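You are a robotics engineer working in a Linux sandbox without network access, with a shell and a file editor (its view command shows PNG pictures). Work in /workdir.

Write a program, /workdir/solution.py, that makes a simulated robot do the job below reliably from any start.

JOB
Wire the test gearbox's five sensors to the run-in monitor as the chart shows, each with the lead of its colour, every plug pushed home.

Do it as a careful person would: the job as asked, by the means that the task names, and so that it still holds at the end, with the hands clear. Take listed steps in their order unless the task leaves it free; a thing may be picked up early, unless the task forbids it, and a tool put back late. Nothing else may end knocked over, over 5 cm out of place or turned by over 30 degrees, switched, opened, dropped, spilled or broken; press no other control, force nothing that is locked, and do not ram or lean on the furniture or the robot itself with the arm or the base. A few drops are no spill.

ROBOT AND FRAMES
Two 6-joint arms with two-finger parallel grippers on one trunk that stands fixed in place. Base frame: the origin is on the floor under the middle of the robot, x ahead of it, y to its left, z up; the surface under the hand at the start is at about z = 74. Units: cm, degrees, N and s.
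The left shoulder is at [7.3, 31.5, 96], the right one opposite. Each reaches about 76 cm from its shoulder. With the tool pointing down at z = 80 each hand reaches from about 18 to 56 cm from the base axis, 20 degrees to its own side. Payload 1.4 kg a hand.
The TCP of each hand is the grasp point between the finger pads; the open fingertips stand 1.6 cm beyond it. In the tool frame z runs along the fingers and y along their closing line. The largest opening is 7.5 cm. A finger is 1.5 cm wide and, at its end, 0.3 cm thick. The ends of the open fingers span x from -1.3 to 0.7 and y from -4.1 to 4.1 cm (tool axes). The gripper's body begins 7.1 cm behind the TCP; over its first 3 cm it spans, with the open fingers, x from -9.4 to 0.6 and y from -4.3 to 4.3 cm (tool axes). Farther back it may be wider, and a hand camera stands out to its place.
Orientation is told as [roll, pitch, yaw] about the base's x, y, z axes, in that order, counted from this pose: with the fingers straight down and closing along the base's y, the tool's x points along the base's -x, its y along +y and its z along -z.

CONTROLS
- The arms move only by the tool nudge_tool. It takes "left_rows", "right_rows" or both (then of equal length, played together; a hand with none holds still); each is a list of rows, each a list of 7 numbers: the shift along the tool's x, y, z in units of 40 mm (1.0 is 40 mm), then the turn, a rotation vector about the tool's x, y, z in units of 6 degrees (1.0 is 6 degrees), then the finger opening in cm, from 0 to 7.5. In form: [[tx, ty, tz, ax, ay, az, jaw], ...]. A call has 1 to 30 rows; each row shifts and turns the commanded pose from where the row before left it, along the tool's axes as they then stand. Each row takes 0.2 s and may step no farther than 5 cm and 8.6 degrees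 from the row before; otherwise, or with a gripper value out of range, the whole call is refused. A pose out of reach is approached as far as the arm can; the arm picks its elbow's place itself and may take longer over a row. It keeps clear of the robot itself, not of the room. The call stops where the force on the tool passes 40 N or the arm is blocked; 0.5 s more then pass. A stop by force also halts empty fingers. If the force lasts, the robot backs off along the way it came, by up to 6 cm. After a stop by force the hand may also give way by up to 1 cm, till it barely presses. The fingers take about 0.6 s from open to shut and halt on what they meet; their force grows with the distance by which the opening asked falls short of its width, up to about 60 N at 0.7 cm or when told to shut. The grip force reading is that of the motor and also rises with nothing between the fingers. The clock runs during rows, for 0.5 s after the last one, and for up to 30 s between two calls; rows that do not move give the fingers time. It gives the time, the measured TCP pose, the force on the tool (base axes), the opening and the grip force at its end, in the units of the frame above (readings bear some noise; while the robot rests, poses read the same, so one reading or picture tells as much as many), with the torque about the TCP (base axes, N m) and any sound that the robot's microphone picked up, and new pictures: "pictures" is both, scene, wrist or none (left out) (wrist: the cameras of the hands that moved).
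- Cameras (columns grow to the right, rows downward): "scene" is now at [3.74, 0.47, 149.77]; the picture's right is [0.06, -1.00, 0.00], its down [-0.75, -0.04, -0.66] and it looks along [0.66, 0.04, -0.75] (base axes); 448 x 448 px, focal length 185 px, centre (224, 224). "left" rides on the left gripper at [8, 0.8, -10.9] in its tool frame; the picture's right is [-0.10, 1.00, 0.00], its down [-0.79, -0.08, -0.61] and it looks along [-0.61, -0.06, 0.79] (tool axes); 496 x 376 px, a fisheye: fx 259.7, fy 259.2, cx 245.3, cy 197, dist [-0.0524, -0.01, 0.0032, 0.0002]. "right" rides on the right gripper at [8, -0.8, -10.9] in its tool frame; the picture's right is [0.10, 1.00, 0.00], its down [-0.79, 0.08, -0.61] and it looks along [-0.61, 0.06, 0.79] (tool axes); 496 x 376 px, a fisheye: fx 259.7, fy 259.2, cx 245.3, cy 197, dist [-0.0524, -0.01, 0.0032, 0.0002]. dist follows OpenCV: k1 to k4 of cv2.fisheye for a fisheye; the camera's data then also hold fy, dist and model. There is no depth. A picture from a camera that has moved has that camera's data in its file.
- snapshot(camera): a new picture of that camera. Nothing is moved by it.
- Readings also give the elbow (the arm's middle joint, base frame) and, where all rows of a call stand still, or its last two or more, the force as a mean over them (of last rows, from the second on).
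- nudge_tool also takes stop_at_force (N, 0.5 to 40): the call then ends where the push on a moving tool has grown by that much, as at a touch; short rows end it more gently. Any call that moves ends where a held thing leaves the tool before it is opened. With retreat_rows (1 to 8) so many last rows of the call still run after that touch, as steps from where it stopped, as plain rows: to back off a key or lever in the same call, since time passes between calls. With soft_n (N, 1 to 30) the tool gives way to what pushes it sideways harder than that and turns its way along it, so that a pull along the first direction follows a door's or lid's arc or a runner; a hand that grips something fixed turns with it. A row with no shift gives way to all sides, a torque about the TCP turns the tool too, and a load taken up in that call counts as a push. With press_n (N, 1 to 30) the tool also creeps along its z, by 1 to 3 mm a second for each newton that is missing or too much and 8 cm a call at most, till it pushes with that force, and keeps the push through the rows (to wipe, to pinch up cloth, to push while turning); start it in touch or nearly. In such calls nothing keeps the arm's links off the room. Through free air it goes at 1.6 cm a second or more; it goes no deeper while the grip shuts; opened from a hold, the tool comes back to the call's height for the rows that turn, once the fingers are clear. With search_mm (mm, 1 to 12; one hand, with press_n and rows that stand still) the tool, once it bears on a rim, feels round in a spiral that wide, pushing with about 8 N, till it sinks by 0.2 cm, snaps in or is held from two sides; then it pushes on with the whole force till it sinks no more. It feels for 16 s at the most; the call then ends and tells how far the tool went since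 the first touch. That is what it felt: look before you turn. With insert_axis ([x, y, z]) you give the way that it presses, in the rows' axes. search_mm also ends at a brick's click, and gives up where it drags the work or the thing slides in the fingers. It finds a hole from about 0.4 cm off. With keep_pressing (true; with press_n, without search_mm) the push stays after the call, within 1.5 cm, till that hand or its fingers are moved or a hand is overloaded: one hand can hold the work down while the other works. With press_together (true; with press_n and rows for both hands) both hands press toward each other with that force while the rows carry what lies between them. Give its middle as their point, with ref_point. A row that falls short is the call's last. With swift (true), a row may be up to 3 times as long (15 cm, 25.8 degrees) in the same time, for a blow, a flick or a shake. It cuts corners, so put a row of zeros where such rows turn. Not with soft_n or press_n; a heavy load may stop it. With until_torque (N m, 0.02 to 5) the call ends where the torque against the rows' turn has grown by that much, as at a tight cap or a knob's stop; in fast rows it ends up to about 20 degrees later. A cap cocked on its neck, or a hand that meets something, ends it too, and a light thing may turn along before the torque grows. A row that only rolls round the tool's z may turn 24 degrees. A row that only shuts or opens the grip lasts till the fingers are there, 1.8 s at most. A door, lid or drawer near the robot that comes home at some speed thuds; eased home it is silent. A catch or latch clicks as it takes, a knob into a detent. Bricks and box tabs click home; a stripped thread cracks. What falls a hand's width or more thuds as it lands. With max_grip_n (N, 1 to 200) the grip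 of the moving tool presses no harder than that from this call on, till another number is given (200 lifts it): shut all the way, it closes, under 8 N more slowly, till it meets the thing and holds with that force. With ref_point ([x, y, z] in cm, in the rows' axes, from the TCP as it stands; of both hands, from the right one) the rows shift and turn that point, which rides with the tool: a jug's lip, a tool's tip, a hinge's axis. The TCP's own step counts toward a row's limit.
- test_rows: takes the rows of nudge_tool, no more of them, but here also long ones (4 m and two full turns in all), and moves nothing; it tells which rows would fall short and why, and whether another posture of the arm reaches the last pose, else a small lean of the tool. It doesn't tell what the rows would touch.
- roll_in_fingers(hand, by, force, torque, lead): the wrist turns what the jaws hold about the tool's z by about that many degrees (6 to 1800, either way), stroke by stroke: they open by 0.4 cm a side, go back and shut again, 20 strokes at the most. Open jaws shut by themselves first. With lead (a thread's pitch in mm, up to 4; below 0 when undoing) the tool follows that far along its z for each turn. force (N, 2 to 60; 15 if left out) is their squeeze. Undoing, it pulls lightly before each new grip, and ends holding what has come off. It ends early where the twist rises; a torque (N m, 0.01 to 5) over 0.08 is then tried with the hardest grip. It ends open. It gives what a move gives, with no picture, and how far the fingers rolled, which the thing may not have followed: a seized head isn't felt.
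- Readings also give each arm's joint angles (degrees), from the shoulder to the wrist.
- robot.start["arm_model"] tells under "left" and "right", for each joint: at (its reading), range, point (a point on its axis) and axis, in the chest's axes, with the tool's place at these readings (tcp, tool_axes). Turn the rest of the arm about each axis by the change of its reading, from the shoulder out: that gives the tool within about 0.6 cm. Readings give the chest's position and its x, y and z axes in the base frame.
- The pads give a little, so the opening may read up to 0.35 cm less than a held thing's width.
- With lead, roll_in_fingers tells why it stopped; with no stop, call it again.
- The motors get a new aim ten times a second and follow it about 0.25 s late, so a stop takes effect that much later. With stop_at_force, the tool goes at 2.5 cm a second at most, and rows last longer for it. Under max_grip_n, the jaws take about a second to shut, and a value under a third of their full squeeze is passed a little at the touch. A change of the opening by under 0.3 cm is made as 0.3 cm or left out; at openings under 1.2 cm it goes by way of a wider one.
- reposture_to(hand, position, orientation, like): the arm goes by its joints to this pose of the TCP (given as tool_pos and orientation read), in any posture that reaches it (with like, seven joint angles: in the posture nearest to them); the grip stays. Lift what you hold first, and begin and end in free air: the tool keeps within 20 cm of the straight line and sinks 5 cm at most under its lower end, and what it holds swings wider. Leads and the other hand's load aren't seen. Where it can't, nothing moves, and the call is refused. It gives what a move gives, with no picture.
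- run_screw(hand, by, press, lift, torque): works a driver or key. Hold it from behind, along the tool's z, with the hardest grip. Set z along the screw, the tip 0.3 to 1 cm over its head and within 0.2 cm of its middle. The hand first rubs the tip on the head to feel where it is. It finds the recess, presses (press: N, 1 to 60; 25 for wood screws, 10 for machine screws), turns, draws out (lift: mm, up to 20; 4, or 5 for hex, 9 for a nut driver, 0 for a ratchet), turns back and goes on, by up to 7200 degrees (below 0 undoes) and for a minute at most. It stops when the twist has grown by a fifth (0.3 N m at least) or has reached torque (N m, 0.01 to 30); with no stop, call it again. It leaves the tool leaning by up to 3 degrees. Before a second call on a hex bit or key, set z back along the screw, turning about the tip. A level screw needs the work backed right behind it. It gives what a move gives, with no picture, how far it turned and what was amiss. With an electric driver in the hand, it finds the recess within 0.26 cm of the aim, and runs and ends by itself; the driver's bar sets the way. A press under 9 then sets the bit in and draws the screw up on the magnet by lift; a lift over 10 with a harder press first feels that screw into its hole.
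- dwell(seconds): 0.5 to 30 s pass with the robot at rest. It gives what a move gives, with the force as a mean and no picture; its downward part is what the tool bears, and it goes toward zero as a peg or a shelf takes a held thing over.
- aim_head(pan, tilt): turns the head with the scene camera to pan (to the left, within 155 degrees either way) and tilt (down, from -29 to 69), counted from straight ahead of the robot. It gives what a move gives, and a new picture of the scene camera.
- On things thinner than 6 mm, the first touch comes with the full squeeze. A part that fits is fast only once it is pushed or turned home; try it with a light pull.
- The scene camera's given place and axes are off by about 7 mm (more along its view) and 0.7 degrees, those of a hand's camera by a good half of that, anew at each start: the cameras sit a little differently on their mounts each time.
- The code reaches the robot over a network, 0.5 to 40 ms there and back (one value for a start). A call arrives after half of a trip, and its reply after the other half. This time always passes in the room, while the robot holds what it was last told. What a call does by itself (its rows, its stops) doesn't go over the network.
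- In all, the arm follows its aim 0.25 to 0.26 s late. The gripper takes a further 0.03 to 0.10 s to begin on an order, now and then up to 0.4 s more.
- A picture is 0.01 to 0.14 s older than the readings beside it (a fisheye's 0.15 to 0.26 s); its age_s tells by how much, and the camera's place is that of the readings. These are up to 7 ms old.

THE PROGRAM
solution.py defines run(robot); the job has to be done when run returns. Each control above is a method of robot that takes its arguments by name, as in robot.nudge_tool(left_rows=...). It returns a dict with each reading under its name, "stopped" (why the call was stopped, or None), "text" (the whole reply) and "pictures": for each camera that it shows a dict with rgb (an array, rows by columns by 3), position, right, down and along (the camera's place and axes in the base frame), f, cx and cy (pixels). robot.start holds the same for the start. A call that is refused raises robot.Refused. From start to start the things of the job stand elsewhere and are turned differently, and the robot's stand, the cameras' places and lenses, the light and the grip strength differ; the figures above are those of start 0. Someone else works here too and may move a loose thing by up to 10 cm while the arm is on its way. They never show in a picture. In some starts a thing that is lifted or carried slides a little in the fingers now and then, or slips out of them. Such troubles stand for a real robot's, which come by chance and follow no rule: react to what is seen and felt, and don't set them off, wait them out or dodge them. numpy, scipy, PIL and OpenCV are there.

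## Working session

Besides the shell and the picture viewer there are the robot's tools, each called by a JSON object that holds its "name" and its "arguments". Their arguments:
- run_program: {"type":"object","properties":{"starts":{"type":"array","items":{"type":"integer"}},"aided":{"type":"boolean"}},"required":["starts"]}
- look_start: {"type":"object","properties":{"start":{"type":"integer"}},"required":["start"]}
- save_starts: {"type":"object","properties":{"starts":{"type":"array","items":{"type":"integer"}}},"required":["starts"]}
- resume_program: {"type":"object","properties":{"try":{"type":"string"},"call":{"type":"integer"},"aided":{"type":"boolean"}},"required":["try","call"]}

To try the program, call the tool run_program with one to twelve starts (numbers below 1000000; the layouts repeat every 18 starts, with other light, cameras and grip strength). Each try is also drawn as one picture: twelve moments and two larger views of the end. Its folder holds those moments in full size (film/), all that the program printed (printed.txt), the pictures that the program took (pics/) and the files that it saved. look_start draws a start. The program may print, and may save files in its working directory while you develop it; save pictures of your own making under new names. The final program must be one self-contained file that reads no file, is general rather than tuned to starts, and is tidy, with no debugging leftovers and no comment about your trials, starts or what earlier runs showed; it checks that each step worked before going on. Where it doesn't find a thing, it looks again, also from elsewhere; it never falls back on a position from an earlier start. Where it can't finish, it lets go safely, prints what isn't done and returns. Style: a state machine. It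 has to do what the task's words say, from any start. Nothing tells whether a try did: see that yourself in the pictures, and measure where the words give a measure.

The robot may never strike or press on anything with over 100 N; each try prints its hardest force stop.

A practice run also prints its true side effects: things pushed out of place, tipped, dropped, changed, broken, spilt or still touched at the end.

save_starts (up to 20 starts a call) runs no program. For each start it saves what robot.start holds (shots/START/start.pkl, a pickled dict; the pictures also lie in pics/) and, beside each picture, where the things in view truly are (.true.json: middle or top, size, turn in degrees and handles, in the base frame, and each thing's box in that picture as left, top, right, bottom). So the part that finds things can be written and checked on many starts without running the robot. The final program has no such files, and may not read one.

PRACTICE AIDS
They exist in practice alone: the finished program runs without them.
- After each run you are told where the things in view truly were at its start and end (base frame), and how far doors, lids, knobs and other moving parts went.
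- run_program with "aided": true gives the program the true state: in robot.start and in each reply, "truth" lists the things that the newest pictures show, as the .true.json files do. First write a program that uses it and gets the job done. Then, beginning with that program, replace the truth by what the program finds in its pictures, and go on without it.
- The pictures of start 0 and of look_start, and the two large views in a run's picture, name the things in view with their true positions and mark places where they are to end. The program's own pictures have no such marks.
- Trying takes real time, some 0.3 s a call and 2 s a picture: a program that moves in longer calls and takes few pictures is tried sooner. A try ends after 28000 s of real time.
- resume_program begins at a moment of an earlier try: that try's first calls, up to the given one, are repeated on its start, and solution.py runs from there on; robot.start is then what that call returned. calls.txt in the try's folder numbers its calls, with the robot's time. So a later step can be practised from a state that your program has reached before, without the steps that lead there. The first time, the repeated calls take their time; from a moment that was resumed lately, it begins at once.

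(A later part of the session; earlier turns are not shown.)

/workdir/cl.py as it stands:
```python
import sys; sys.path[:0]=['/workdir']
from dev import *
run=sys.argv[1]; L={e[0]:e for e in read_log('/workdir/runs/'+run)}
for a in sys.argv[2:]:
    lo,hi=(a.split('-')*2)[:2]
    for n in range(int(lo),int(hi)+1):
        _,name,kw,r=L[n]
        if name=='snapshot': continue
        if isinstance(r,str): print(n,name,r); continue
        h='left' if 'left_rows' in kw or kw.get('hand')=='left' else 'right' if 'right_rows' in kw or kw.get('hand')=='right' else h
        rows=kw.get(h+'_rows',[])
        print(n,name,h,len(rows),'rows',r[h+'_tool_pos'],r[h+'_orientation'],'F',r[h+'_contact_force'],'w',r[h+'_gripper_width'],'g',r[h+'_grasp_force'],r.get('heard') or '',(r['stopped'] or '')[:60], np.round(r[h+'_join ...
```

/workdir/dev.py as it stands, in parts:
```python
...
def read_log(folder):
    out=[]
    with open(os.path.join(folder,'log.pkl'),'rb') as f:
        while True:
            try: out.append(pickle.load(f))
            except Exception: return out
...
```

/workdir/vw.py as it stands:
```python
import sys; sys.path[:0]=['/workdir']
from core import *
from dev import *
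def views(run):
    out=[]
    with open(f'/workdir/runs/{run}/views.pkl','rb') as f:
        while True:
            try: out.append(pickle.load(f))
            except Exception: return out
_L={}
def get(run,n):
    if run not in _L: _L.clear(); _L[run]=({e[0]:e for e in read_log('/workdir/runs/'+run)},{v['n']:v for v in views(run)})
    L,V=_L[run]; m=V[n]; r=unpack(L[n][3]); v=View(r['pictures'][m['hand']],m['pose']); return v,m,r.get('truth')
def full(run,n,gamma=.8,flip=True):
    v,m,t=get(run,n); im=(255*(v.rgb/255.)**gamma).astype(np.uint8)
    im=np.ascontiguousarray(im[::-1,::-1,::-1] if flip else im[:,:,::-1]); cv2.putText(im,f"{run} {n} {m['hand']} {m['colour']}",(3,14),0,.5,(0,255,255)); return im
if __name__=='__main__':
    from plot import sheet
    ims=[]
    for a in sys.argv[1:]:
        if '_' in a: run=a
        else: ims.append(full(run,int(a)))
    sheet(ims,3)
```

```bash
cd /workdir && awk '$1>=150 && $1<=290' runs/039_start10/dev.txt | grep -v -E "rehearsed|survey" | cut -c1-170; echo; awk '$1>=105 && $1<=235' runs/039_start2/dev.txt | grep -v -E "rehearsed" | cut -c1-170
```

```text
150 gripping [-0.    0.08  0.09] [0.9 1.4 0.5]
151 gripped 1.39 False False
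151 spot <35.7,-20.8,74.75,-90> None 0.58
153 hung -0.03  T [48.4, 57.4, 82.3]/39/3 [39.1, 52.3, 135.3]/-148/50
155 over spot
156 laid  T [35.4, -24.8, 74.7]/-140/90 [29.9, 5.7, 108.6]/-224/92
159 set down  T [37.2, -24.2, 74.7]/-94/90 [35.9, 35.1, 74.8]/-251/79
167 hover <37.5,-25.3,74.75,-96> 0.79 0.00 True 45.00 left
170 hover <37.4,-25.0,74.75,-95> 0.81 0.00 True 45.00 left
170 above <37.5,-24.2,75.27,-96> -0.84 0.43 0.98
173 low <37.5,-24.1,75.36,-96> -1.29 0.81  T [37.2, -24.2, 74.7]/-94/90 [35.9, 35.1, 74.8]/-251/79
176 gripping [-0.01  0.09  0.06] [-0.1 -0.5  0.8]
177 gripped 1.42 True True
177 spot <39.9,47.1,74.75,81> 6 0.73
179 hung 0.83  T [41.1, 34.3, 145.3]/8/171 [46.1, 36.1, 81.9]/-173/22
180 over spot
181 laid  T [39.6, 26.8, 117.1]/-4/141 [42.5, 50.3, 74.7]/-165/90
186 held [2,3,4,5,8,9] 1.38 0.77 [-0.33  0.05 -0.6 ] -5.57 -2.82 [ 0.38 -1.33]  T [42.5, -2.8, 78.0]/0/120 [43.3, 45.8, 74.7]/72/81
190 held [8,9,6,5,4,3,2] 1.38 0.67 [-0.   -0.01  0.01] -1.26 -2.36 [ 0.76 -1.13]  T [43.0, -2.5, 78.4]/0/114 [43.2, 45.6, 74.7]/72/82
192 at mouth -0.13 [0.05 0.14] [-3.2  2.9 -0.3]
193 entered -0.07 [-0.13 -0.06] [-2.5 -1.  -0.3]
194 pushed 12.00 -2.85 [ 0.45 -0.11] [-7.4  5.5  0.6] 
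195 drawn 3.00 -1.54
199 held [2,3,4,5,8,9] 1.38 0.78 [-0.   -0.    0.01] -0.43 -2.29 [ 0.06 -0.93]  T [43.1, -3.2, 78.6]/0/115 [43.1, 45.3, 74.7]/70/82
203 held [6,5,8,4,9,3,2] 1.38 0.70 [ 0.   -0.01 -0.05] 2.85 -2.17 [ 0.79 -1.39]  T [43.2, -2.4, 78.5]/1/114 [43.1, 45.3, 74.7]/70/82
205 at mouth -0.08 [-0.06  0.37] [-2.9  2.6  0.8]
206 entered 0.00 [-0.18 -0.02] [-3.  -1.2 -0.7]
207 pushed 12.00 -2.78 [ 0.35 -0.11] [-7.4  6.4  1.4] 
208 drawn 3.00 -1.71
212 held [5,4,3,8,2,9] 1.38 0.77 [ 0.01 -0.01 -0.07] 3.56 -2.32 [ 0.32 -1.48]  T [43.0, -2.9, 78.7]/1/121 [43.1, 45.2, 74.7]/70/82
216 held [8,9,6,5,4,3,2] 1.38 0.76 [-0.   -0.    0.03] -2.78 -2.30 [ 0.64 -0.94]  T [42.9, -2.6, 78.8]/1/125 [43.1, 45.2, 74.7]/71/82
218 at mouth 0.07 [-0.3   0.56] [-3.3  3.5  0.4]
219 entered 0.37 [-0.15  0.36] [-0.4 -1.5 -0.9]
220 pushed 12.00 -2.27 [ 0.24 -0.08] [-6.3  5.   1.1] 
221 pushed 15.00 -2.16 [ 0.26 -0.21] [-6.9  4.7  0.6] 
222 pushed 17.00 -1.61 [0.16 0.05] [-5.5  3.8  0.5] 
223 pushed 19.00 -0.45 [-0.29  0.82] [-4.4  3.6  0.5] 
225 pushed 21.00 -0.31 [-0.43  0.28] [-8.6  4.4  2.4] 
227 pushed 23.00 -0.30 [-0.44  0.23] [-8.5  4.6  2.9] 
232 seat 6 [3,4,5,8,9] -0.40 0.00 0.00  T [46.9, -7.0, 79.4]/-17/145 [42.5, 43.9, 74.7]/70/82
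232 !! red, check_seat: the plug is not in its socket
243 hover <43.2,41.5,74.75,68> 0.79 0.00 True 45.00 left
243 above <43.2,41.7,74.57,68> 1.15 -0.58 0.87
246 low <43.2,41.6,74.79,69> 3.69 0.73  T [46.9, -7.0, 79.4]/-17/145 [42.5, 43.9, 74.7]/70/82
247 gripping [-0.06 -0.13  0.05] [-3.1 -0.4  1.5]
248 gripped 1.42 True True
248 spot <39.9,47.1,74.75,81> 6 0.70
250 hung 0.42  T [41.1, 58.6, 83.6]/-146/10 [41.4, 49.7, 145.9]/28/159
251 over spot
252 laid  T [39.5, 52.6, 74.8]/86/90 [39.8, 26.7, 117.5]/-5/111
257 held [3,2,4,5,6,8,9] 1.42 0.84 [-0.01  0.01  0.07] 0.32 -2.38 [ 0.32 -1.07]  T [36.3, 49.6, 75.0]/-247/90 [42.8, -2.9, 77.9]/0/90
259 at mouth -0.09 [0.01 0.34] [-2.1  2.9  0.8]
260 entered 0.72 [-0.02  0.28] [ 0.1 -1.6 -2.2]
261 pushed 12.00 -1.53 [-0.41  0.18] [-3.1  3.5 -0.4] 
262 pushed 15.00 -0.40 [-0.38  0.22] [-3.3  3.1 -1. ] snap
267 seat 6 [4,3,5,8,9] -0.09 0.97 1.00  T [36.0, 49.4, 74.9]/-248/90 [48.0, -3.2, 79.0]/1/90
273 hover <37.6,47.4,74.75,111> 0.79 -6.00 True 45.00 left
273 above <37.8,46.4,75.35,109> 7.48 5.81 0.82
276 low <37.9,46.6,75.22,109> 5.92 0.86  T [36.0, 49.4, 74.9]/-248/90 [48.0, -3.2, 79.0]/1/90
277 gripping [-0.21  0.01  0.01] [-2.  -0.2  0.9]
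278 gripped 1.38 True True
283 held [2,1,3,4,5] 1.38 0.89 [ 0.25  0.02 -0.29] -3.30 -1.90 [ 0.25 -0.81]  T [43.6, 27.9, 78.0]/-82/96 [48.0, -3.2, 79.0]/0/90
285 at mouth -0.40 [0.09 0.06] [-3.8 -0.4 -0.1]
286 entered 0.41 [ 0.02 -0.09] [-4.5  0.6  0.3]
287 pushed 12.00 -1.72 [-0.06  0.43] [ 4.3  1.2 -7. ] 
288 pushed 15.00 -1.40 [-0.08  0.32] [ 0.3  1.4 -3.4] 
289 pushed 17.00 -0.52 [-0.16  0.29] [ 4.   0.6 -7.4] snap

108 seat 7 [5,6,4,8,9] -0.12 1.00 1.00  T [29.9, 32.7, 74.8]/-115/90 [47.9, -13.4, 79.0]/-1/91
111 survey -10.02 41.94 {yellow:[<29.1,31.4,74.75,103>]}
114 hover <28.6,32.2,74.75,103> 0.74 -18.00 True 45.00 left
114 above <28.5,32.3,74.70,102> 1.36 3.46 0.98
117 low <28.5,32.4,74.73,102> -0.15 0.90  T [29.9, 32.7, 74.8]/-115/90 [47.9, -13.4, 79.0]/-1/91
118 gripping [-0.02  0.01  0.09] [-1.5  0.6  1.4]
119 gripped 1.40 True True
125 held [1,2,3,4] 1.38 0.65 [ 0.   -0.15 -0.19] 9.62 -1.96 [-0.25 -1.73]  T [42.8, 27.5, 78.1]/87/112 [47.9, -13.4, 79.0]/-1/90
129 held [0,1,2,3,4] 1.38 0.58 [ 0.21 -0.06  0.  ] 0.18 -1.91 [ 0.83 -1.28]  T [42.7, 28.6, 78.0]/89/122 [47.9, -13.4, 79.0]/-1/90
131 at mouth 0.26 [-0.12  0.44] [-3.1 -0.5  1.1]
132 entered 1.30 [0.07 0.27] [-2.3 -0.7  1.2]
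133 pushed 12.00 1.18 [-0.19  3.17] [ 2.3  0.6 -1.9] 
134 drawn 3.00 -2.16
138 held [2,1,3,4] 1.38 0.59 [ 0.03 -0.01  0.04] 0.85 -2.02 [ 0.21 -1.03]  T [42.6, 28.0, 78.4]/90/123 [47.9, -13.4, 79.0]/0/90
142 held [1,2,3,4] 1.38 0.54 [ 0.02  0.   -0.02] 0.50 -1.91 [ 1.18 -1.33]  T [42.6, 28.9, 78.0]/-268/124 [47.9, -13.4, 79.0]/0/90
146 held [1,2,3,4] 1.38 0.44 [ 0.02  0.   -0.01] -0.77 -1.84 [ 0.11 -1.8 ]  T [42.6, 27.9, 77.5]/90/125 [47.9, -13.4, 79.0]/0/90
148 at mouth 0.29 [-0.12  0.36] [-2.3 -1.   1.6]
149 entered 1.31 [-0.18  0.36] [-1.6 -1.3  0.6]
150 pushed 12.00 2.01 [1.38 4.31] [ 1.7  2.7 -0.8] 
151 drawn 3.00 -2.18
155 held [1,2,3,4] 1.38 0.60 [ 0.   -0.01 -0.05] -4.12 -2.01 [ 0.15 -0.73]  T [42.5, 28.0, 78.3]/-270/121 [47.9, -13.4, 79.0]/0/90
159 held [1,2,3,4] 1.38 0.73 [0.03 0.01 0.07] 2.87 -1.88 [ 0.53 -1.44]  T [42.6, 28.3, 78.0]/-269/117 [47.9, -13.4, 79.0]/0/90
163 held [1,2,3,4] 1.38 0.63 [ 0.01 -0.02 -0.06] -2.58 -1.90 [ 0.41 -1.69]  T [42.5, 28.2, 77.4]/-269/120 [47.9, -13.4, 79.0]/0/90
165 at mouth 0.32 [-0.06  0.43] [-1.7 -1.6  1.3]
166 entered 1.43 [-0.15  0.42] [-2.6 -0.5  0.8]
167 pushed 12.00 1.34 [-0.38  3.62] [-0.6  0.2  0.8] 
168 drawn 3.00 -2.19
172 held [1,2,3,4] 1.38 0.76 [0.03 0.01 0.07] 2.13 -1.91 [ 0.02 -1.04]  T [42.5, 27.8, 78.4]/90/118 [47.9, -13.4, 79.0]/0/90
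176 held [1,0,2,3,4] 1.38 0.64 [ 0.01 -0.01 -0.06] -3.18 -2.04 [ 0.77 -1.15]  T [42.4, 28.6, 77.9]/-269/120 [47.9, -13.4, 79.0]/0/90
178 at mouth 0.27 [-0.1   0.47] [-3.3 -0.7  0.9]
179 entered 1.31 [-0.1   0.42] [-3.  -0.2  1.7]
180 pushed 12.00 0.86 [-0.24  2.52] [ 0.9  0.1 -1.5] 
181 drawn 3.00 -2.26
188 held [2,1,3,4] 1.38 0.75 [0.02 0.01 0.05] 2.85 -1.99 [ 0.16 -1.12]  T [42.4, 28.0, 78.3]/-269/117 [47.9, -13.4, 79.0]/0/90
192 held [0,1,2,3,4] 1.38 0.58 [-0.   -0.01 -0.  ] -0.60 -1.99 [ 0.82 -1.07]  T [42.4, 28.6, 78.1]/-268/120 [47.9, -13.4, 79.0]/0/90
194 at mouth 0.31 [0.33 0.36] [-3.3  0.   1.5]
195 entered 1.38 [0.21 0.43] [-2.6 -0.7  0.7]
196 pushed 12.00 1.37 [-0.11  3.41] [ 0.7  0.2 -0.8] 
197 drawn 3.00 -2.19
201 held [1,2,3,4] 1.38 0.61 [0.02 0.   0.01] 0.41 -2.04 [ 0.18 -1.08]  T [42.4, 28.0, 78.2]/90/119 [47.9, -13.4, 79.0]/0/90
205 held [1,0,2,3,4] 1.38 0.64 [ 0.01 -0.   -0.05] -2.54 -2.05 [ 0.76 -1.08]  T [42.4, 28.6, 78.0]/-269/120 [47.9, -13.4, 79.0]/0/90
207 at mouth 0.21 [-0.41  0.37] [-2.9 -0.7  1. ]
208 entered 1.25 [-0.49  0.28] [-2.6 -1.4  1.3]
209 pushed 12.00 1.52 [-0.46  3.54] [-0.3  0.7  0. ] 
210 !! yellow, push: stopped in row 3 (left hand): the force on the tool passed its limit at 40 N (the readings are from after the stop); the commanded pose is now the me
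215 seat 0 [1,2,3] -0.31 0.01 0.05  T [46.7, 28.2, 75.4]/-132/85 [47.9, -13.4, 79.0]/0/90
215 !! yellow, check_seat: the plug is not in its socket
220 survey -9.60 30.80 {}
223 survey -10.00 36.00 {}
226 survey -10.00 20.00 {}
229 survey -10.00 52.00 {}
232 survey -10.00 4.00 {}
235 survey 4.00 50.00 {yellow:[<44.4,27.3,74.75,47>]}
```

```bash
cd /workdir && cat > ev10.py <<'E'
import sys; sys.path[:0]=['/workdir']
from vw import *
import glob,re
rows=[]
for run in sorted(glob.glob('runs/039_start*')):
    V={m['n']:m for m in views(run[5:])}
    seq=[]
    for l in open(run+'/dev.txt'):
        w=l.split()
        if w[1]=='held':
            m=V.get(int(w[0])); holes=eval(w[2])
            T=re.findall(r'\[([-\d.]+), ([-\d.]+), ([-\d.]+)\]/(-?\d+)/(\d+)',l)
            T=[int(t[4])-90 for t in T if 41<float(t[0])<45 and float(t[2])>76.5]
            stray=re.findall(r'\[([^\]]*)\]',l.split(' T ')[0])[-1].split()
            seq.append(f"{'Y' if m['socket'] in holes else 'n'}{len(holes)}(z{stray[1]},s{w[4]},t{T[0] if T else '?'})")
        if w[1]=='entered':
            if len(seq)>1 or float(w[2])>1.0 or float(w[2])<0.15: print(run[9:],w[0],m['colour'],m['socket'],*seq,'E',w[2])
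            rows.append((len(seq),float(w[2]))); seq=[]
rows=np.array(rows); print(np.bincount(rows[:,0].astype(int)),np.histogram(rows[:,1],np.arange(-0.4,1.7,0.2))[0])
E
python ev10.py
```

```text
start1 304 red 1 n3(z-0.3,s0.94,t11) Y3(z-0.93,s0.96,t4) E 0.28
start10 193 red 6 n6(z-1.33,s0.77,t30) Y7(z-1.13,s0.67,t24) E -0.07
start10 206 red 6 n6(z-0.93,s0.78,t25) Y7(z-1.39,s0.70,t24) E 0.00
start10 219 red 6 n6(z-1.48,s0.77,t31) Y7(z-0.94,s0.76,t35) E 0.37
start10 450 green 3 Y2(z-0.07,s0.46,t?) Y2(z-1.26,s0.52,t?) E 1.24
start10 600 blue 2 Y1(z-1.39,s0.75,t1) E 0.01
start11 381 white 9 Y1(z-1.06,s0.91,t5) Y1(z-0.98,s0.88,t4) Y1(z-1.09,s0.93,t3) E 0.67
start11 495 green 3 n1(z0.12,s0.78,t13) Y2(z-1.11,s0.77,t4) E 0.42
start12 365 green 3 n1(z-1.1,s0.75,t1) n1(z-1.35,s0.80,t1) n2(z-1.86,s0.85,t1) E -0.08
start12 411 blue 2 Y2(z-1.17,s0.75,t2) E -0.28
start12 428 blue 2 Y2(z-1.93,s0.62,t1) n1(z-0.51,s0.77,t8) Y2(z-2.19,s0.74,t3) E 0.07
start12 440 blue 2 Y2(z-1.35,s0.77,t5) E -0.23
start12 501 blue 8 n2(z-1.06,s0.62,t27) Y3(z-1.33,s0.84,t25) Y3(z-0.74,s0.81,t2) E 0.64
start2 99 yellow 7 Y7(z-1.24,s0.85,t0) E -0.25
start2 132 yellow 0 n4(z-1.73,s0.65,t22) Y5(z-1.28,s0.58,t32) E 1.30
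start2 149 yellow 0 n4(z-1.03,s0.59,t33) n4(z-1.33,s0.54,t34) n4(z-1.8,s0.44,t35) E 1.31
start2 166 yellow 0 n4(z-0.73,s0.60,t31) n4(z-1.44,s0.73,t27) n4(z-1.69,s0.63,t30) E 1.43
start2 179 yellow 0 n4(z-1.04,s0.76,t28) Y5(z-1.15,s0.64,t30) E 1.31
start2 195 yellow 0 n4(z-1.12,s0.75,t27) Y5(z-1.07,s0.58,t30) E 1.38
start2 208 yellow 0 n4(z-1.08,s0.61,t29) Y5(z-1.08,s0.64,t30) E 1.25
start2 850 white 9 Y2(z-1.48,s0.67,t2) E -0.13
start2 882 white 4 Y2(z-1.2,s0.70,t2) Y6(z-1.12,s0.68,t-3) E 0.61
start2 928 white 9 Y2(z-1.34,s0.61,t2) E -0.05
start3 223 red 6 n5(z-0.31,s0.68,t18) n5(z-1.18,s0.77,t18) n5(z-1.28,s0.77,t14) Y6(z-1.88,s0.83,t14) E -0.16
start3 232 red 6 Y6(z-0.87,s0.86,t12) E -0.16
start3 245 red 6 n5(z-0.91,s0.83,t14) Y6(z-1.31,s0.84,t14) E -0.08
start3 258 red 6 n5(z-0.99,s0.80,t21) Y6(z-1.43,s0.80,t22) E -0.28
start3 274 red 6 n5(z-0.99,s0.80,t24) Y6(z-1.4,s0.82,t23) E -0.10
start3 287 red 6 n5(z-1.1,s0.80,t29) Y6(z-1.18,s0.79,t29) E 0.10
start3 300 red 6 n5(z-0.88,s0.80,t31) Y6(z-1.27,s0.81,t30) E 0.59
start3 320 red 6 n5(z-1.02,s0.41,t69) n5(z-1.14,s0.43,t69) n5(z-1.55,s0.43,t69) E 0.97
start3 362 red 1 n1(z-1.35,s0.71,t3) n3(z-1.76,s0.75,t0) Y3(z-1.9,s0.75,t0) E 0.90
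start3 716 blue 8 Y1(z-1.31,s0.86,t1) Y1(z-1.12,s0.78,t2) Y1(z-0.92,s0.75,t4) E -0.36
start4 244 blue 2 Y6(z-0.94,s0.69,t1) E -0.29
start4 323 green 5 Y5(z-0.97,s0.81,t-1) E -0.49
start5 507 white 9 Y2(z-1.13,s0.82,t3) Y2(z-0.87,s0.83,t4) E 0.00
start7 220 blue 2 Y6(z-0.78,s0.80,t-2) E 0.14
start7 271 blue 8 Y5(z-0.65,s0.77,t5) Y5(z-0.63,s0.87,t2) E 0.60
start8 101 yellow 0 Y5(z-0.5,s0.83,t1) E 0.07
start8 291 green 3 Y3(z-1.73,s0.69,t-2) Y3(z-1.35,s0.71,t0) E 0.93
[  0 118  19   9   1] [ 6  8  8  5 41 60 11  0  6  1]
```

```bash
cd /workdir && grep -h '!!' runs/039_start{3,4,5,7,8,9,10,11,12,13}/dev.txt | cut -c1-150; echo; tail -42 runs/039_start8/dev.txt | grep -v -E "rehearsed" | cut -c1-170
```

```text
183 !! red, aim: the plug sits askew in the fingers
322 !! red, aim: the pin does not find its hole
412 !! green, take_plug: the fingers shut to 0.0 cm, so not on the plug alone
428 !! green, lay_out: the plug slipped out
663 !! blue, aim: the plug sits askew in the fingers
688 !! blue, aim: the plug sits askew in the fingers
720 !! blue, push: stopped in row 17 (left hand): the force on the tool passed its limit at 40 N (the readings are from after the stop); the commanded
770 !! All five leads are wired as the chart shows.
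770 !! END None 10 {'yellow': 2, 'red': 5, 'blue': 5, 'green': 2, 'white': 1, None: 0} 770 calls 2067 s 65 cpu
561 !! All five leads are wired as the chart shows.
561 !! END None 10 {'yellow': 3, 'red': 1, 'blue': 2, 'green': 1, 'white': 1, None: 0} 561 calls 1477 s 47 cpu
479 !! white, aim: the plug sits askew in the fingers
510 !! white, push: stopped in row 16 (left hand): the force on the tool passed its limit at 40 N (the readings are from after the stop); the commande
545 !! green, lay_out: the hand did not get where it was sent
794 !! All five leads are wired as the chart shows.
794 !! END None 10 {'yellow': 5, 'red': 5, 'blue': 1, 'green': 7, 'white': 4, None: 0} 794 calls 2015 s 69 cpu
246 !! blue, aim: the plug sits askew in the fingers
566 !! All five leads are wired as the chart shows.
566 !! END None 10 {'yellow': 1, 'red': 1, 'blue': 3, 'green': 1, 'white': 2, None: 0} 566 calls 1494 s 46 cpu
133 !! yellow, push: stopped in row 17 (left hand): the force on the tool passed its limit at 40 N (the readings are from after the stop); the command
213 !! white, push: stopped in row 17 (left hand): the force on the tool passed its limit at 40 N (the readings are from after the stop); the commande
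356 !! red, take_plug: stopped in row 3 (left hand): the force on the tool passed its limit at 40 N (the readings are from after the stop); the comman
527 !! white, push_again: stopped in row 1 (right hand): the force on the tool passed its limit at 40 N (the readings are from after the stop); the co
531 !! Not done: the white lead is not home in CH 5
531 !! END None 10 {'yellow': 1, 'red': 2, 'blue': 2, 'green': 1, 'white': 1, None: 0} 531 calls 1356 s 42 cpu
191 !! white, push: stopped in row 17 (left hand): the force on the tool passed its limit at 40 N (the readings are from after the stop); the commande
457 !! All five leads are wired as the chart shows.
457 !! END None 10 {'yellow': 1, 'red': 1, 'blue': 1, 'green': 1, 'white': 0, None: 0} 457 calls 1245 s 39 cpu
232 !! red, check_seat: the plug is not in its socket
640 !! All five leads are wired as the chart shows.
640 !! END None 10 {'yellow': 1, 'red': 2, 'blue': 1, 'green': 1, 'white': 1, None: 0} 640 calls 1801 s 48 cpu
200 !! red, push: stopped in row 11 (left hand): the force on the tool passed its limit at 40 N (the readings are from after the stop); the commanded 
308 !! white, aim: the hand did not get where it was sent
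309 !! white, recover: stopped in row 5 (left hand): the arm was blocked; the commanded pose is now the measured one
332 !! white, aim: the plug sits askew in the fingers
355 !! white, aim: the plug sits askew in the fingers
384 !! white, push: stopped in row 16 (left hand): the force on the tool passed its limit at 40 N (the readings are from after the stop); the commande
501 !! green, push: stopped in row 16 (left hand): the force on the tool passed its limit at 41 N (the readings are from after the stop); the commande
532 !! blue, lay_out: the plug slipped out
645 !! All five leads are wired as the chart shows.
645 !! END None 10 {'yellow': 2, 'red': 1, 'blue': 3, 'green': 2, 'white': 8, None: 0} 645 calls 1734 s 52 cpu
145 !! red, lay_out: the plug slipped out
385 !! blue, lay_out: the plug slipped out
476 !! blue, aim: the plug sits askew in the fingers
619 !! Not done: the white lead is not home in OIL; the white lead is not home in CH 5
619 !! END None 8 {'yellow': 1, 'red': 3, 'blue': 3, 'green': 4, 'white': 20, None: 0} 619 calls 1590 s 69 cpu
165 !! yellow, lay_out: no place to lay the lead out
342 !! white, push: stopped in row 23 (left hand): the force on the tool passed its limit at 40 N (the readings are from after the stop); the commande
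715 !! All five leads are wired as the chart shows.
715 !! END None 10 {'yellow': 9, 'red': 1, 'blue': 5, 'green': 2, 'white': 1, None: 0} 715 calls 1926 s 60 cpu

440 hung 0.33  T [40.5, 1.3, 145.8]/40/160 [41.8, -2.3, 82.7]/-125/23
441 over spot
442 laid  T [39.0, -11.3, 116.8]/29/112 [33.6, -29.9, 74.8]/-242/90
447 held [2] 1.40 0.82 [ 0.03  0.03 -0.1 ] -0.24 -2.37 [-0.11 -1.37]  T [43.2, 17.1, 77.5]/1/91 [31.2, -29.7, 75.1]/60/97
449 at mouth -0.20 [-0.03  0.14] [-3.9 -5.2  1. ]
450 entered 0.49 [-0.05  0.14] [-5.3 -7.1  1.3]
451 pushed 12.00 -1.91 [0.25 0.15] [-3.8 -4.9 -0.5] 
452 pushed 15.00 -0.97 [0.21 0.25] [-2.9 -6.1 -1. ] 
453 pushed 17.00 -0.57 [0.07 0.24] [-6.1 -6.1  0. ] snap
458 seat 2 [] -0.11 0.87 1.00  T [48.0, 17.2, 79.0]/0/90 [31.6, -29.8, 75.1]/67/96
461 survey -11.00 -32.02 {blue:[<33.0,-28.6,74.75,-111>]}
465 hover <32.6,-30.9,74.75,-113> 0.73 12.00 True 45.00 left
468 hover <33.0,-30.7,74.75,-112> 0.72 24.00 True 45.00 left
468 above <33.0,-28.9,75.84,-112> -3.29 -0.52 1.00
471 low <32.8,-29.0,75.56,-113> -4.74 0.58  T [48.0, 17.2, 79.0]/0/90 [31.6, -29.8, 75.1]/67/96
473 gripping [-0.    0.15  0.03] [0.  0.8 0.4]
474 gripped 1.40 True True
479 held [8] 1.40 0.68 [-0.19 -0.04  0.11] -1.99 -2.60 [ 0.25 -1.22]  T [48.0, 17.2, 79.0]/0/90 [42.7, -18.4, 77.6]/-180/92
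481 at mouth -0.11 [0.01 0.27] [-2.7  4.1  0.4]
482 entered 0.78 [0.03 0.31] [ 0.6 -2.9 -1.9]
483 pushed 12.00 -1.36 [-0.07  0.15] [-3.2  4.2 -0.8] 
484 pushed 15.00 -0.77 [-0.12  0.2 ] [-5.2  4.9 -0.4] 
485 pushed 17.00 -0.21 [-0.11  0.33] [-7.3  6.1 -0.4] snap
490 seat 8 [] 0.29 0.86 1.00  T [48.0, 17.2, 79.0]/0/90 [48.0, -18.6, 79.0]/-180/90
493 seat 0 [] -0.38 0.67 0.98  T [48.0, -13.4, 79.0]/-180/90 [48.0, 27.8, 79.0]/0/90
496 seat 1 [] -0.57 0.84 0.97  T [48.0, -8.2, 79.0]/-180/90 [48.0, 22.6, 79.0]/14/90
499 seat 2 [] -0.56 0.65 0.99  T [48.0, 17.2, 79.0]/0/90 [48.0, -18.6, 79.0]/-180/90
502 seat 3 [] -0.34 0.88 0.99  T [48.0, 11.6, 79.0]/15/91 [48.0, -3.0, 79.0]/-180/90
505 seat 4 [] -0.34 0.82 0.94  T [48.0, 6.0, 79.0]/0/90 [47.8, -23.8, 79.0]/-1/90
509 seat 5 [] -0.19 0.94 1.00  T [48.0, 11.6, 79.0]/15/91 [48.0, -3.0, 79.0]/-180/90
512 seat 6 [] -0.06 0.92 1.00  T [48.0, -8.2, 79.0]/-180/90 [48.0, 22.6, 79.0]/14/90
515 seat 7 [] -0.05 0.99 1.00  T [48.0, -13.4, 79.0]/-180/90 [48.0, 27.8, 79.0]/0/90
518 seat 8 [] -0.02 0.83 1.00  T [48.0, 17.2, 79.0]/0/90 [48.0, -18.6, 79.0]/-180/90
521 seat 9 [] -0.40 1.00 0.97  T [48.0, 6.0, 79.0]/0/90 [47.8, -23.8, 79.0]/-1/90
524 seat 9 [] -0.43 1.00 0.97  T [48.0, 6.0, 79.0]/0/90 [47.8, -23.8, 79.0]/-1/90
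527 !! white, push_again: stopped in row 1 (right hand): the force on the tool passed its limit at 40 N (the readings are from after the stop); the commanded pose is now 
531 !! Not done: the white lead is not home in CH 5
531 !! END None 10 {'yellow': 1, 'red': 2, 'blue': 2, 'green': 1, 'white': 1, None: 0} 531 calls 1356 s 42 cpu
```

```bash
cd /workdir && ls runs/039_start8 | head -20; awk '$1>=200 && $1<=225' runs/039_start8/dev.txt | cut -c1-190; grep -E "seat|pushed" runs/039_start4/dev.txt | grep -B4 -E "47\.[89]" | cut -c1-170 | head -30; python cl.py 039_start8 210-218 522-528
```

```text
calls.txt
ck
dev.txt
film
film.png
log.pkl
pics
printed.txt
solution.py
views.pkl
200 gripped 1.40 True True
203 rehearsed -2.33 [-0.03 -1.19]
206 held [5,6,9] 1.40 0.77 [-0.56 -0.09  0.12] -0.80 -2.84 [ 0.08 -1.37]  T [48.0, 6.0, 79.0]/0/91 [42.1, -23.7, 77.5]/0/89
207 rehearsed -1.06 [0.15 0.16]
208 at mouth 0.01 [-0.05  0.46] [-3.5  4.9  0.3]
209 entered 0.85 [-0.03  0.46] [ 2.3 -4.6 -2.8]
210 pushed 12.00 -1.14 [-0.16  0.27] [-2.2  4.3 -1.6] 
211 pushed 15.00 -0.51 [-0.14  0.24] [-7.7  7.  -0.8] 
212 pushed 17.00 -0.17 [-0.02  0.25] [-12.5   8.2  -0.3] 
213 !! white, push: stopped in row 17 (left hand): the force on the tool passed its limit at 40 N (the readings are from after the stop); the commanded pose is now the measured one
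218 seat 9 [5,6,8] -0.22 0.83 0.91  T [48.0, 6.0, 79.0]/0/90 [47.8, -23.8, 79.0]/0/90
218 lead green [[1.27,red],[1.17,blue],[0.87,green]]
221 survey -7.25 42.84 {green:[<41.9,39.6,74.75,-168>,<42.8,35.0,74.75,-168>]}
224 hover <42.0,40.1,74.75,-168> 0.73 0.00 False 45.00 left
224 above <41.9,40.1,74.57,-168> -2.36 0.34 0.75
252 seat 2 [5,4,3,1] -0.02 0.86 1.00  T [37.7, -16.5, 74.8]/-186/90 [48.0, 22.2, 79.0]/-181/89
274 pushed 12.00 -1.76 [ 0.14 -0.02] [ 2.8 -0.8 -5.2] 
275 pushed 15.00 -1.44 [ 0.18 -0.06] [-4.1 -2.   0.1] 
276 pushed 17.00 -0.55 [0.15 0.09] [-1.6 -1.6 -3.3] snap
281 seat 8 [9,6,5] -0.20 0.95 1.00  T [47.8, -13.6, 79.0]/-252/90 [48.0, 22.2, 79.0]/-180/90
--
524 pushed 17.00 -0.32 [-0.16  0.18] [-6.   5.3  0.9] snap
529 seat 9 [] 0.09 0.95 0.95  T [48.0, 11.0, 79.0]/-180/90 [48.0, -18.8, 79.0]/0/90
532 seat 0 [] -0.17 0.71 0.97  T [48.0, 32.8, 79.0]/0/90 [48.0, -8.4, 79.0]/-109/91
535 seat 1 [] -0.21 0.89 0.98  T [48.0, -3.2, 79.0]/-180/90 [48.0, 27.6, 79.0]/-147/90
538 seat 2 [] -0.14 0.81 1.00  T [47.8, -13.6, 79.0]/-237/90 [48.0, 22.2, 79.0]/-180/90
--
544 seat 4 [] -0.34 0.81 0.93  T [48.0, 11.0, 79.0]/-180/90 [48.0, -18.8, 79.0]/0/90
548 seat 5 [] -0.22 0.93 1.00  T [48.0, 16.6, 79.0]/-241/90 [48.0, 2.0, 79.0]/0/91
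551 seat 6 [] -0.08 0.96 1.00  T [48.0, -3.2, 79.0]/-180/90 [48.0, 27.6, 79.0]/-147/90
554 seat 7 [] -0.13 0.95 0.99  T [48.0, 32.8, 79.0]/0/90 [48.0, -8.4, 79.0]/-109/91
557 seat 8 [] -0.24 0.92 1.00  T [47.8, -13.6, 79.0]/-237/90 [48.0, 22.2, 79.0]/-180/90
210 nudge_tool left 27 rows [45.3, -23.17, 79.79] [-39.6, -36.8, 26.3] F [-2.2, 4.3, -1.6] w 1.4 g 57.0   [ 56.  66.   0.  60.   6. 112.  59.]
211 nudge_tool left 29 rows [45.88, -23.26, 79.74] [-39.6, -37.3, 28.1] F [-7.7, 7.0, -0.8] w 1.4 g 57.1   [ 56.  67.   0.  57.   8. 113.  60.]
212 nudge_tool left 28 rows [46.1, -23.24, 79.74] [-39.2, -37.8, 28.8] F [-12.5, 8.2, -0.3] w 1.4 g 56.9   [ 56.  68.   0.  55.   9. 114.  60.]
213 nudge_tool left 29 rows [46.3, -23.23, 79.74] [-43.1, -37.4, 32.0] F [-1.3, -0.1, 4.8] w 1.4 g 57.1  stopped in row 17 (left hand): the force on the tool passed  [ 56.  66.   0.  60.   3. 115.  61.]
214 nudge_tool left 2 rows [46.15, -23.32, 79.74] [-43.0, -37.4, 31.7] F [0.0, 0.2, -0.6] w 3.01 g 0.0   [ 56.  66.   0.  60.   3. 115.  61.]
215 nudge_tool left 8 rows [44.25, -22.71, 87.76] [-39.9, -36.6, 26.7] F [-0.3, 1.3, -3.0] w 3.01 g 0.0   [ 56.  56.   0.  60.  16. 112.  59.]
216 reposture_to left 0 rows [44.32, -22.62, 87.62] [-39.7, -36.6, 26.7] F [-0.3, -0.7, 0.4] w 3.01 g 0.0   [ 56.  56.   0.  60.  16. 112.  60.]
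217 dwell left 0 rows [44.33, -22.62, 87.62] [-39.7, -36.6, 26.7] F [0.5, 0.1, -0.7] w 3.01 g 0.1   [ 56.  56.   0.  60.  16. 112.  60.]
522 nudge_tool right 3 rows [43.88, -23.33, 87.9] [4.4, -44.4, -6.7] F [0.3, 0.1, 1.6] w 3.19 g 0.1   [ 12.   4.   0. 134.  -2.  99.  14.]
523 dwell right 0 rows [43.87, -23.33, 87.89] [4.4, -44.4, -6.7] F [0.6, -1.2, 2.4] w 3.19 g 0.0   [ 12.   4.   0. 134.  -2.  99.  14.]
525 nudge_tool right 11 rows [45.03, -23.8, 79.8] [4.1, -43.8, -6.5] F [-0.1, 1.2, 1.3] w 3.19 g 0.0   [ 11.  21.   0. 137. -21.  98.  13.]
526 nudge_tool right 3 rows [45.36, -23.57, 79.91] [5.0, -44.6, -6.8] F [-1.0, 0.5, 1.5] w 3.19 g 0.1   [ 11.  21.   0. 137. -22.  98.  13.]
527 nudge_tool right 2 rows [45.41, -23.77, 80.15] [4.4, -44.9, -6.4] F [-3.0, 1.0, 4.2] w 1.43 g 57.1 snap stopped in row 1 (right hand): the force on the tool passed  [ 11.  21.   0. 137. -22.  98.  12.]
528 nudge_tool right 2 rows [45.36, -23.7, 80.17] [4.3, -44.9, -6.3] F [1.3, 0.4, -0.9] w 2.91 g 0.1   [ 11.  20.   0. 137. -22.  98.  12.]
```

```bash
cd /workdir && cat dev.py | head -80; python - <<'E'
import sys; sys.path[:0]=['/workdir']
from dev import *
for run in ('039_start8','039_start4'):
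    L=read_log('/workdir/runs/'+run)
    last=None
    for n,name,kw,r in L:
        if isinstance(r,dict) and r.get('truth'):
            for t in r['truth']:
                c=t.get('centre')
                if 'plug' in t['name'] and c and c[0]>47 and c[2]>78 and c[0]<47.95 and c[1]<-15:
                    s=str({k:v for k,v in t.items() if k!='box'})
                    if s!=last: print(run,n,s)
                    last=s
E
```

```text
"""Development harness: logs calls, saves checkpoints."""
import pickle, copyreg, io, os, cv2, numpy as np, time, sys
np.set_printoptions(precision=2,suppress=True,linewidth=200)
def pack(r):
    if not isinstance(r,dict) or not r.get('pictures'): return r
    r=dict(r); r['pictures']={k:dict(p,rgb=cv2.imencode('.png',p['rgb'])[1].tobytes()) for k,p in r['pictures'].items()}
    return r
def unpack(r):
    if not isinstance(r,dict) or not r.get('pictures'): return r
    r=dict(r); r['pictures']={k:dict(p,rgb=cv2.imdecode(np.frombuffer(p['rgb'],np.uint8),1)) for k,p in r['pictures'].items()}
    return r
class Tap:
    def __init__(self,robot,n=0):
        self._r=robot; self.n=n; self.start=robot.start; self.Refused=robot.Refused; self.truth=robot.start.get('truth')
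        self._f=open('log.pkl','wb'); pickle.dump((n,'start',{},pack(robot.start)),self._f)
    def __getattr__(self,name):
        if name.startswith('_'): raise AttributeError(name)
        f=getattr(self._r,name)
        def call(**kw):
            self.n+=1
            try: r=f(**kw)
            except self.Refused as e:
                pickle.dump((self.n,name,kw,str(e)),self._f); self._f.flush(); raise
            if r.get('truth'): self.truth=r['truth']
            pickle.dump((self.n,name,kw,pack(r)),self._f); self._f.flush()
            return r
        return call
class Refused(Exception): pass
class Replay:
    """Feeds logged replies."""
    Refused=Refused
    def __init__(self,folder,n=0):
        self.log={e[0]:e for e in read_log(folder)}; self.n=n; self.start=unpack(self.log[min(self.log)][3]); self.truth=None
    def __getattr__(self,name):
        if name.startswith('_'): raise AttributeError(name)
        def call(**kw):
            self.n+=1
            if self.n not in self.log: raise EOFError
            n,nm,k,r=self.log[self.n]
            if nm!=name: raise EOFError(f'call {n}: logged {nm}, asked {name}')
            if isinstance(r,str): raise Refused(r)
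            if r.get('truth'): self.truth=r['truth']
            return unpack(r)
        return call
def read_log(folder):
    out=[]
    with open(os.path.join(folder,'log.pkl'),'rb') as f:
        while True:
            try: out.append(pickle.load(f))
            except Exception: return out
class _P(pickle.Pickler):
    def persistent_id(self,o): return 'robot' if isinstance(o,(Tap,Replay)) else None
def save(tap,state,name=''):
    os.makedirs('ck',exist_ok=True)
    with open(f'ck/{tap.n:04d}{"_"+name if name else ""}.pkl','wb') as f: _P(f).dump(state)
def load(path,tap):
    class U(pickle.Unpickler):
        def persistent_load(self,p): return tap
    return U(open(path,'rb')).load()
def plugs(tap,colour):
    out=[]
    for t in tap.truth or []:
        if t['name']==colour+' plug': out.append(t)
    return out
def show(tag,a,goal=None):
    t=a.tool(); s=f'{a.robot.n} {tag} pos {t[:3,3]} w {a.width} F {a.force}'
    from core import rotvec
    if goal is not None: s+=f' err {t[:3,3]-goal[:3,3]} {rotvec(t[:3,:3]@goal[:3,:3].T)}'
    print(s)
def tr(tap,colour): print('   ',[(t['centre'],t['yaw']-90,t.get('tilt')) for t in plugs(tap,colour)])
def notes(a): return [l for l in a.reply['text'].split('\n') if not l.startswith(('left','right','time','chest','head','stops so'))]
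039_start8 211 {'name': 'white plug', 'centre': [47.5, -23.8, 79.0], 'size': [1.5, 1.5, 6.0], 'yaw': 91.0, 'tilt': 90, 'foot_top_z': [77.9, 80.0]}
039_start8 212 {'name': 'white plug', 'centre': [47.6, -23.8, 79.0], 'size': [1.5, 1.5, 6.0], 'yaw': 91.0, 'tilt': 90, 'foot_top_z': [78.0, 80.0]}
039_start8 213 {'name': 'white plug', 'centre': [47.8, -23.8, 79.0], 'size': [1.5, 1.5, 6.0], 'yaw': 91.0, 'tilt': 91, 'foot_top_z': [77.9, 80.1]}
039_start8 214 {'name': 'white plug', 'centre': [47.8, -23.8, 79.0], 'size': [1.5, 1.5, 6.0], 'yaw': 90.0, 'tilt': 90, 'foot_top_z': [77.9, 80.0]}
039_start8 315 {'name': 'white plug', 'centre': [47.8, -23.8, 79.0], 'size': [1.5, 1.5, 6.0], 'yaw': 89.0, 'tilt': 90, 'foot_top_z': [77.9, 80.0]}
039_start8 484 {'name': 'blue plug', 'centre': [47.5, -18.6, 79.0], 'size': [1.5, 1.5, 6.0], 'yaw': -90.0, 'tilt': 91, 'foot_top_z': [78.0, 80.0]}
039_start8 484 {'name': 'white plug', 'centre': [47.8, -23.8, 79.0], 'size': [1.5, 1.5, 6.0], 'yaw': 89.0, 'tilt': 90, 'foot_top_z': [77.9, 80.0]}
039_start8 527 {'name': 'white plug', 'centre': [47.9, -23.8, 78.9], 'size': [1.5, 1.5, 6.0], 'yaw': 90.0, 'tilt': 92, 'foot_top_z': [78.0, 79.9]}
039_start8 528 {'name': 'white plug', 'centre': [47.9, -23.8, 79.0], 'size': [1.5, 1.5, 6.0], 'yaw': 90.0, 'tilt': 91, 'foot_top_z': [78.1, 79.9]}
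039_start4 67 {'name': 'yellow plug', 'centre': [47.7, -28.6, 83.8], 'size': [1.5, 1.5, 6.0], 'yaw': 62.0, 'tilt': 11, 'foot_top_z': [80.7, 86.9]}
039_start4 523 {'name': 'white plug', 'centre': [47.8, -18.8, 79.0], 'size': [1.5, 1.5, 6.0], 'yaw': 90.0, 'tilt': 91, 'foot_top_z': [78.0, 80.0]}
```

```bash
cd /workdir && cat > ev11.py <<'E'
import sys; sys.path[:0]=['/workdir']
from dev import *
import glob
for run in sorted(glob.glob('runs/%s_start*'%sys.argv[1])):
    L=read_log('/workdir/'+run); o=[]
    prev=None
    for n,name,kw,r in L:
        if not isinstance(r,dict): continue
        h=r.get('heard') or ''
        T={(t['name'][:1],round(t['centre'][1])):t['centre'][0] for t in r.get('truth') or [] if 'plug' in t['name'] and t['centre'][0]>46.5 and 78.6<t['centre'][2]<79.4}
        if T and prev is not None:
            ch={k:(prev.get(k),v) for k,v in T.items() if prev.get(k)!=v and (v>=47.7 or (prev.get(k) or 0)>=47.7)}
        else: ch={}
        if ch or 'snap' in h or 'pop' in h: o.append(f"{n}{'*' if 'snap' in h else ''}{'POP' if 'pop' in h else ''}{'S' if r.get('stopped') else ''}:"+','.join(f'{k[0]}{k[1]} {v[1]}' for k,v in ch.items()))
        if T: prev={**(prev or {}),**T}
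    print(run[5:],' | '.join(o))
E
python ev11.py 039; awk '$1>=280 && $1<=335' runs/039_start11/dev.txt | cut -c1-190; python cl.py 039_start11 305-311
```

```text
039_start1 120*:y28 48.0 | 149*:y-13 48.0 | 200:w6 47.7 | 201*:w6 48.0 | 230S:w-24 47.7 | 244*:w-24 48.0 | 276*:r-8 48.0 | 309*:r23 48.0 | 599*:b17 48.0 | 628*:b-19 48.0
039_start10 104*:y33 48.0 | 134*:y-8 48.0 | 262*:r-3 48.0 | 289*:r28 48.0 | 340*:w11 48.0 | 369*:w-19 48.0 | 420*:g2 48.0 | 475*:g17 48.0 | 508:b-14 47.8 | 509*:b-14 48.0 | 558POP: | 571:b-14 46.7 | 574*:b-14 48.0 | 603*:b22 48.0
039_start11 123*:y28 48.0 | 150*:y-13 48.0 | 200S:r-8 47.7 | 212:r-8 47.8 | 213*:r-8 48.0 | 240:r23 47.7 | 241*:r23 48.0 | 291*:w6 48.0 | 308:y-14 48.0 | 384S:w-24 47.7 | 397*:w-24 48.0 | 449*:g-3 48.0 | 513*:g12 48.0 | 578*:b17 48.0 | 607*:b-19 48.0
039_start12 101*:y28 48.0 | 128*:y-13 48.0 | 191*:r-8 48.0 | 219*:r23 48.0 | 270*:g-3 48.0 | 318POP: | 331:g-3 46.9 | 332*:g-3 48.0 | 368*:g12 48.0 | 451*:b17 48.0 | 505*:b-19 48.0
039_start13 119*:y-13 48.0 | 165POP: | 218*:y28 48.0 | 261:y-13 47.0 | 262*:y-13 48.0 | 314*:w6 48.0 | 342*S:w-24 48.0 | 390:r-8 47.7 | 391*:r-8 48.0 | 418*:r23 47.9 | 467*:g-3 48.0 | 511*:g12 48.0 | 587*:b17 48.0 | 633POP: | 648:b17 46.9 | 649*:b17 48.0 | 677:b-19 47.8 | 678*:b-19 48.0
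039_start2 102:y-13 47.8 | 103*:y-13 47.9 | 728*:r-8 48.0 | 756:r23 47.8 | 757*:r23 48.0 | 790:w6 47.8 | 791*:w6 48.0 | 870POP: | 883:w6 46.7 | 885:w6 47.8 | 886*:w6 48.0 | 954*:w-24 48.0 | 1008*:g-3 47.9 | 1054POP: | 1068*:g12 48.0 | 1118POP: | 1131:g-3 46.9 | 1132:g-3 47.7 | 1133*:g-3 48.0 | 1178POP: | 1191:g12 46.9 | 1192*:g12 48.0
039_start3 108*:w-29 48.0 | 137*:w1 48.0 | 364*:r18 48.0 | 393*:r-13 48.0 | 457*:g-8 47.9 | 485:g7 47.7 | 486*:g7 48.0 | 537*:y-18 48.0 | 586*:y23 48.0 | 636*:b12 48.0 | 733*:b-24 48.0
039_start4 123*:y33 48.0 | 166*:y-8 48.0 | 247*:b22 48.0 | 276*:b-14 47.8 | 334*:g2 48.0 | 362*:g17 48.0 | 414*:r-3 48.0 | 446*:r28 48.0 | 497*:w11 48.0 | 523:w-19 47.8 | 524*:w-19 48.0
039_start5 186*:y28 48.0 | 233*:y-13 48.0 | 303*:r-8 48.0 | 348POP: | 362*:r23 48.0 | 387:r-8 46.9 | 388*:r-8 48.0 | 440:w6 47.7 | 441*:w6 48.0 | 510S:w-24 47.8 | 523*:w-24 48.0 | 575*:g-3 48.0 | 624POP: | 638*:g12 48.0 | 678:g-3 46.6 | 681*:g-3 48.0 | 729*:b17 48.0 | 757*:b-19 48.0
039_start7 101:y28 47.7 | 102*:y28 48.0 | 128*:y-13 48.0 | 159:b17 47.7 | 160*:b17 48.0 | 208POP: | 222:b17 46.8 | 223*:b17 48.0 | 274*:b-19 48.0 | 326:w6 47.8 | 327*:w6 48.0 | 371*:w-24 48.0 | 372:w-24 47.9 | 424*:r23 48.0 | 453*:r-8 48.0 | 502*:g-3 48.0 | 529*:g12 48.0
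039_start8 104:y28 47.8 | 105*:y28 48.0 | 133S:y-13 47.8 | 148*:y-13 48.0 | 182*:w6 48.0 | 213S:w-24 47.8 | 261:g-3 47.7 | 262*:g-3 48.0 | 293*:g12 48.0 | 341*:r-8 48.0 | 382:r23 47.8 | 383*:r23 48.0 | 452:b17 47.8 | 453*:b17 48.0 | 485*:b-19 48.0 | 527*S:w-24 47.9
039_start9 98:y28 47.7 | 99*:y28 48.0 | 129*:y-13 48.0 | 160:w6 47.7 | 161*:w6 48.0 | 191*S:w-24 47.9 | 239*:g-3 47.9 | 266*:g12 48.0 | 316*:r-8 48.0 | 343*:r23 48.0 | 394*:b-19 48.0 | 420*:b17 48.0
280 laid  T [44.1, 35.6, 116.7]/10/114
282 rehearsed -2.27 [ 0.28 -1.05]
285 held [4,3,5,2] 1.38 0.71 [ 0.23 -0.05 -0.18] -3.11 -1.84 [ 0.04 -0.71]  T [43.3, 6.1, 78.1]/0/94
286 rehearsed -0.86 [-0.08  0.49]
287 at mouth 0.01 [0.03 0.14] [-2.6  1.5  0.6]
288 entered 0.79 [-0.01 -0.05] [-1.6  0.6  2.3]
289 pushed 12.00 -1.49 [-0.45 -0.03] [-3.2  2.6 -1.6] 
290 pushed 15.00 -0.62 [-0.27  0.05] [-2.4  1.4 -1.6] 
291 pushed 17.00 -0.14 [-0.09  0.06] [-5.   2.5  0.2] snap
296 seat 4 [5,3,2] -0.05 0.87 0.96  T [48.0, 6.0, 79.0]/0/90
299 survey 4.00 53.99 {white:[<44.9,49.3,74.75,112>]}
302 hover <44.1,50.1,74.75,111> 0.78 6.00 True 45.00 left
302 above <44.5,49.5,75.12,112> 2.88 -0.25 0.94
305 low <44.6,49.5,75.07,111> 2.87 0.89  T [45.9, 49.5, 74.8]/-97/90
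306 gripping [-0.15  0.02  0.03] [0.2 0.  1.9]
307 gripped 1.38 True True
308 !! white, aim: the hand did not get where it was sent
309 !! white, recover: stopped in row 5 (left hand): the arm was blocked; the commanded pose is now the measured one
311 placing <51.5,52.3,74.75,52>
315 set down  T [52.0, 51.3, 74.8]/-89/90
318 survey 4.00 54.00 {white:[<50.4,51.3,74.75,92>]}
321 hover <50.2,51.9,74.75,92> 0.80 0.00 True 45.00 left
321 above <50.2,51.1,75.28,92> 5.11 2.22 1.00
324 low <50.2,51.1,75.19,92> 4.52 0.98  T [52.0, 51.3, 74.8]/-89/90
325 gripping [-0.15  0.07  0.  ] [0.2 0.  2.1]
326 gripped 1.38 True True
329 rehearsed -2.32 [-0.25 -1.15]
332 held [9] 1.38 0.91 [ 0.05 -0.01 -0.28] -5.50 -2.27 [-0.06 -1.06]  T [43.3, -24.0, 77.6]/11/95 [48.0, 6.0, 79.0]/0/90
332 !! white, aim: the plug sits askew in the fingers
333 placing <51.5,52.3,74.75,52>
306 nudge_tool left 3 rows [46.53, 48.23, 76.14] [-5.1, -40.5, 115.2] F [0.2, 0.0, 1.9] w 2.86 g 0.1   [-14.  52.   0.  84.  47. 131. 100.]
307 nudge_tool left 2 rows [46.57, 48.27, 76.13] [-5.2, -40.6, 114.9] F [1.4, -0.7, 2.7] w 1.38 g 56.2   [-14.  52.   0.  84.  46. 131.  99.]
308 nudge_tool left 30 rows [40.55, -16.04, 77.74] [-25.9, -44.6, 26.9] F [-9.2, 24.0, 11.5] w 1.38 g 56.4   [ 60.  56.   0.  80.   8. 127.  64.]
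309 nudge_tool left 5 rows [37.39, -17.65, 83.24] [-31.5, -38.8, 25.0] F [0.9, 0.8, -1.3] w 1.38 g 56.1  stopped in row 5 (left hand): the arm was blocked; the comma [ 62.  46.   0.  86.   9. 120.  64.]
310 nudge_tool left 4 rows [35.66, -17.29, 85.02] [-30.2, -39.1, 24.2] F [2.1, -3.2, -1.9] w 1.38 g 55.8   [ 63.  42.   0.  87.  13. 122.  65.]
311 reposture_to left 0 rows [35.65, -17.18, 84.78] [-29.7, -39.0, 23.8] F [0.7, 0.6, -0.5] w 1.38 g 56.1   [ 63.  42.   0.  87.  13. 121.  65.]
```

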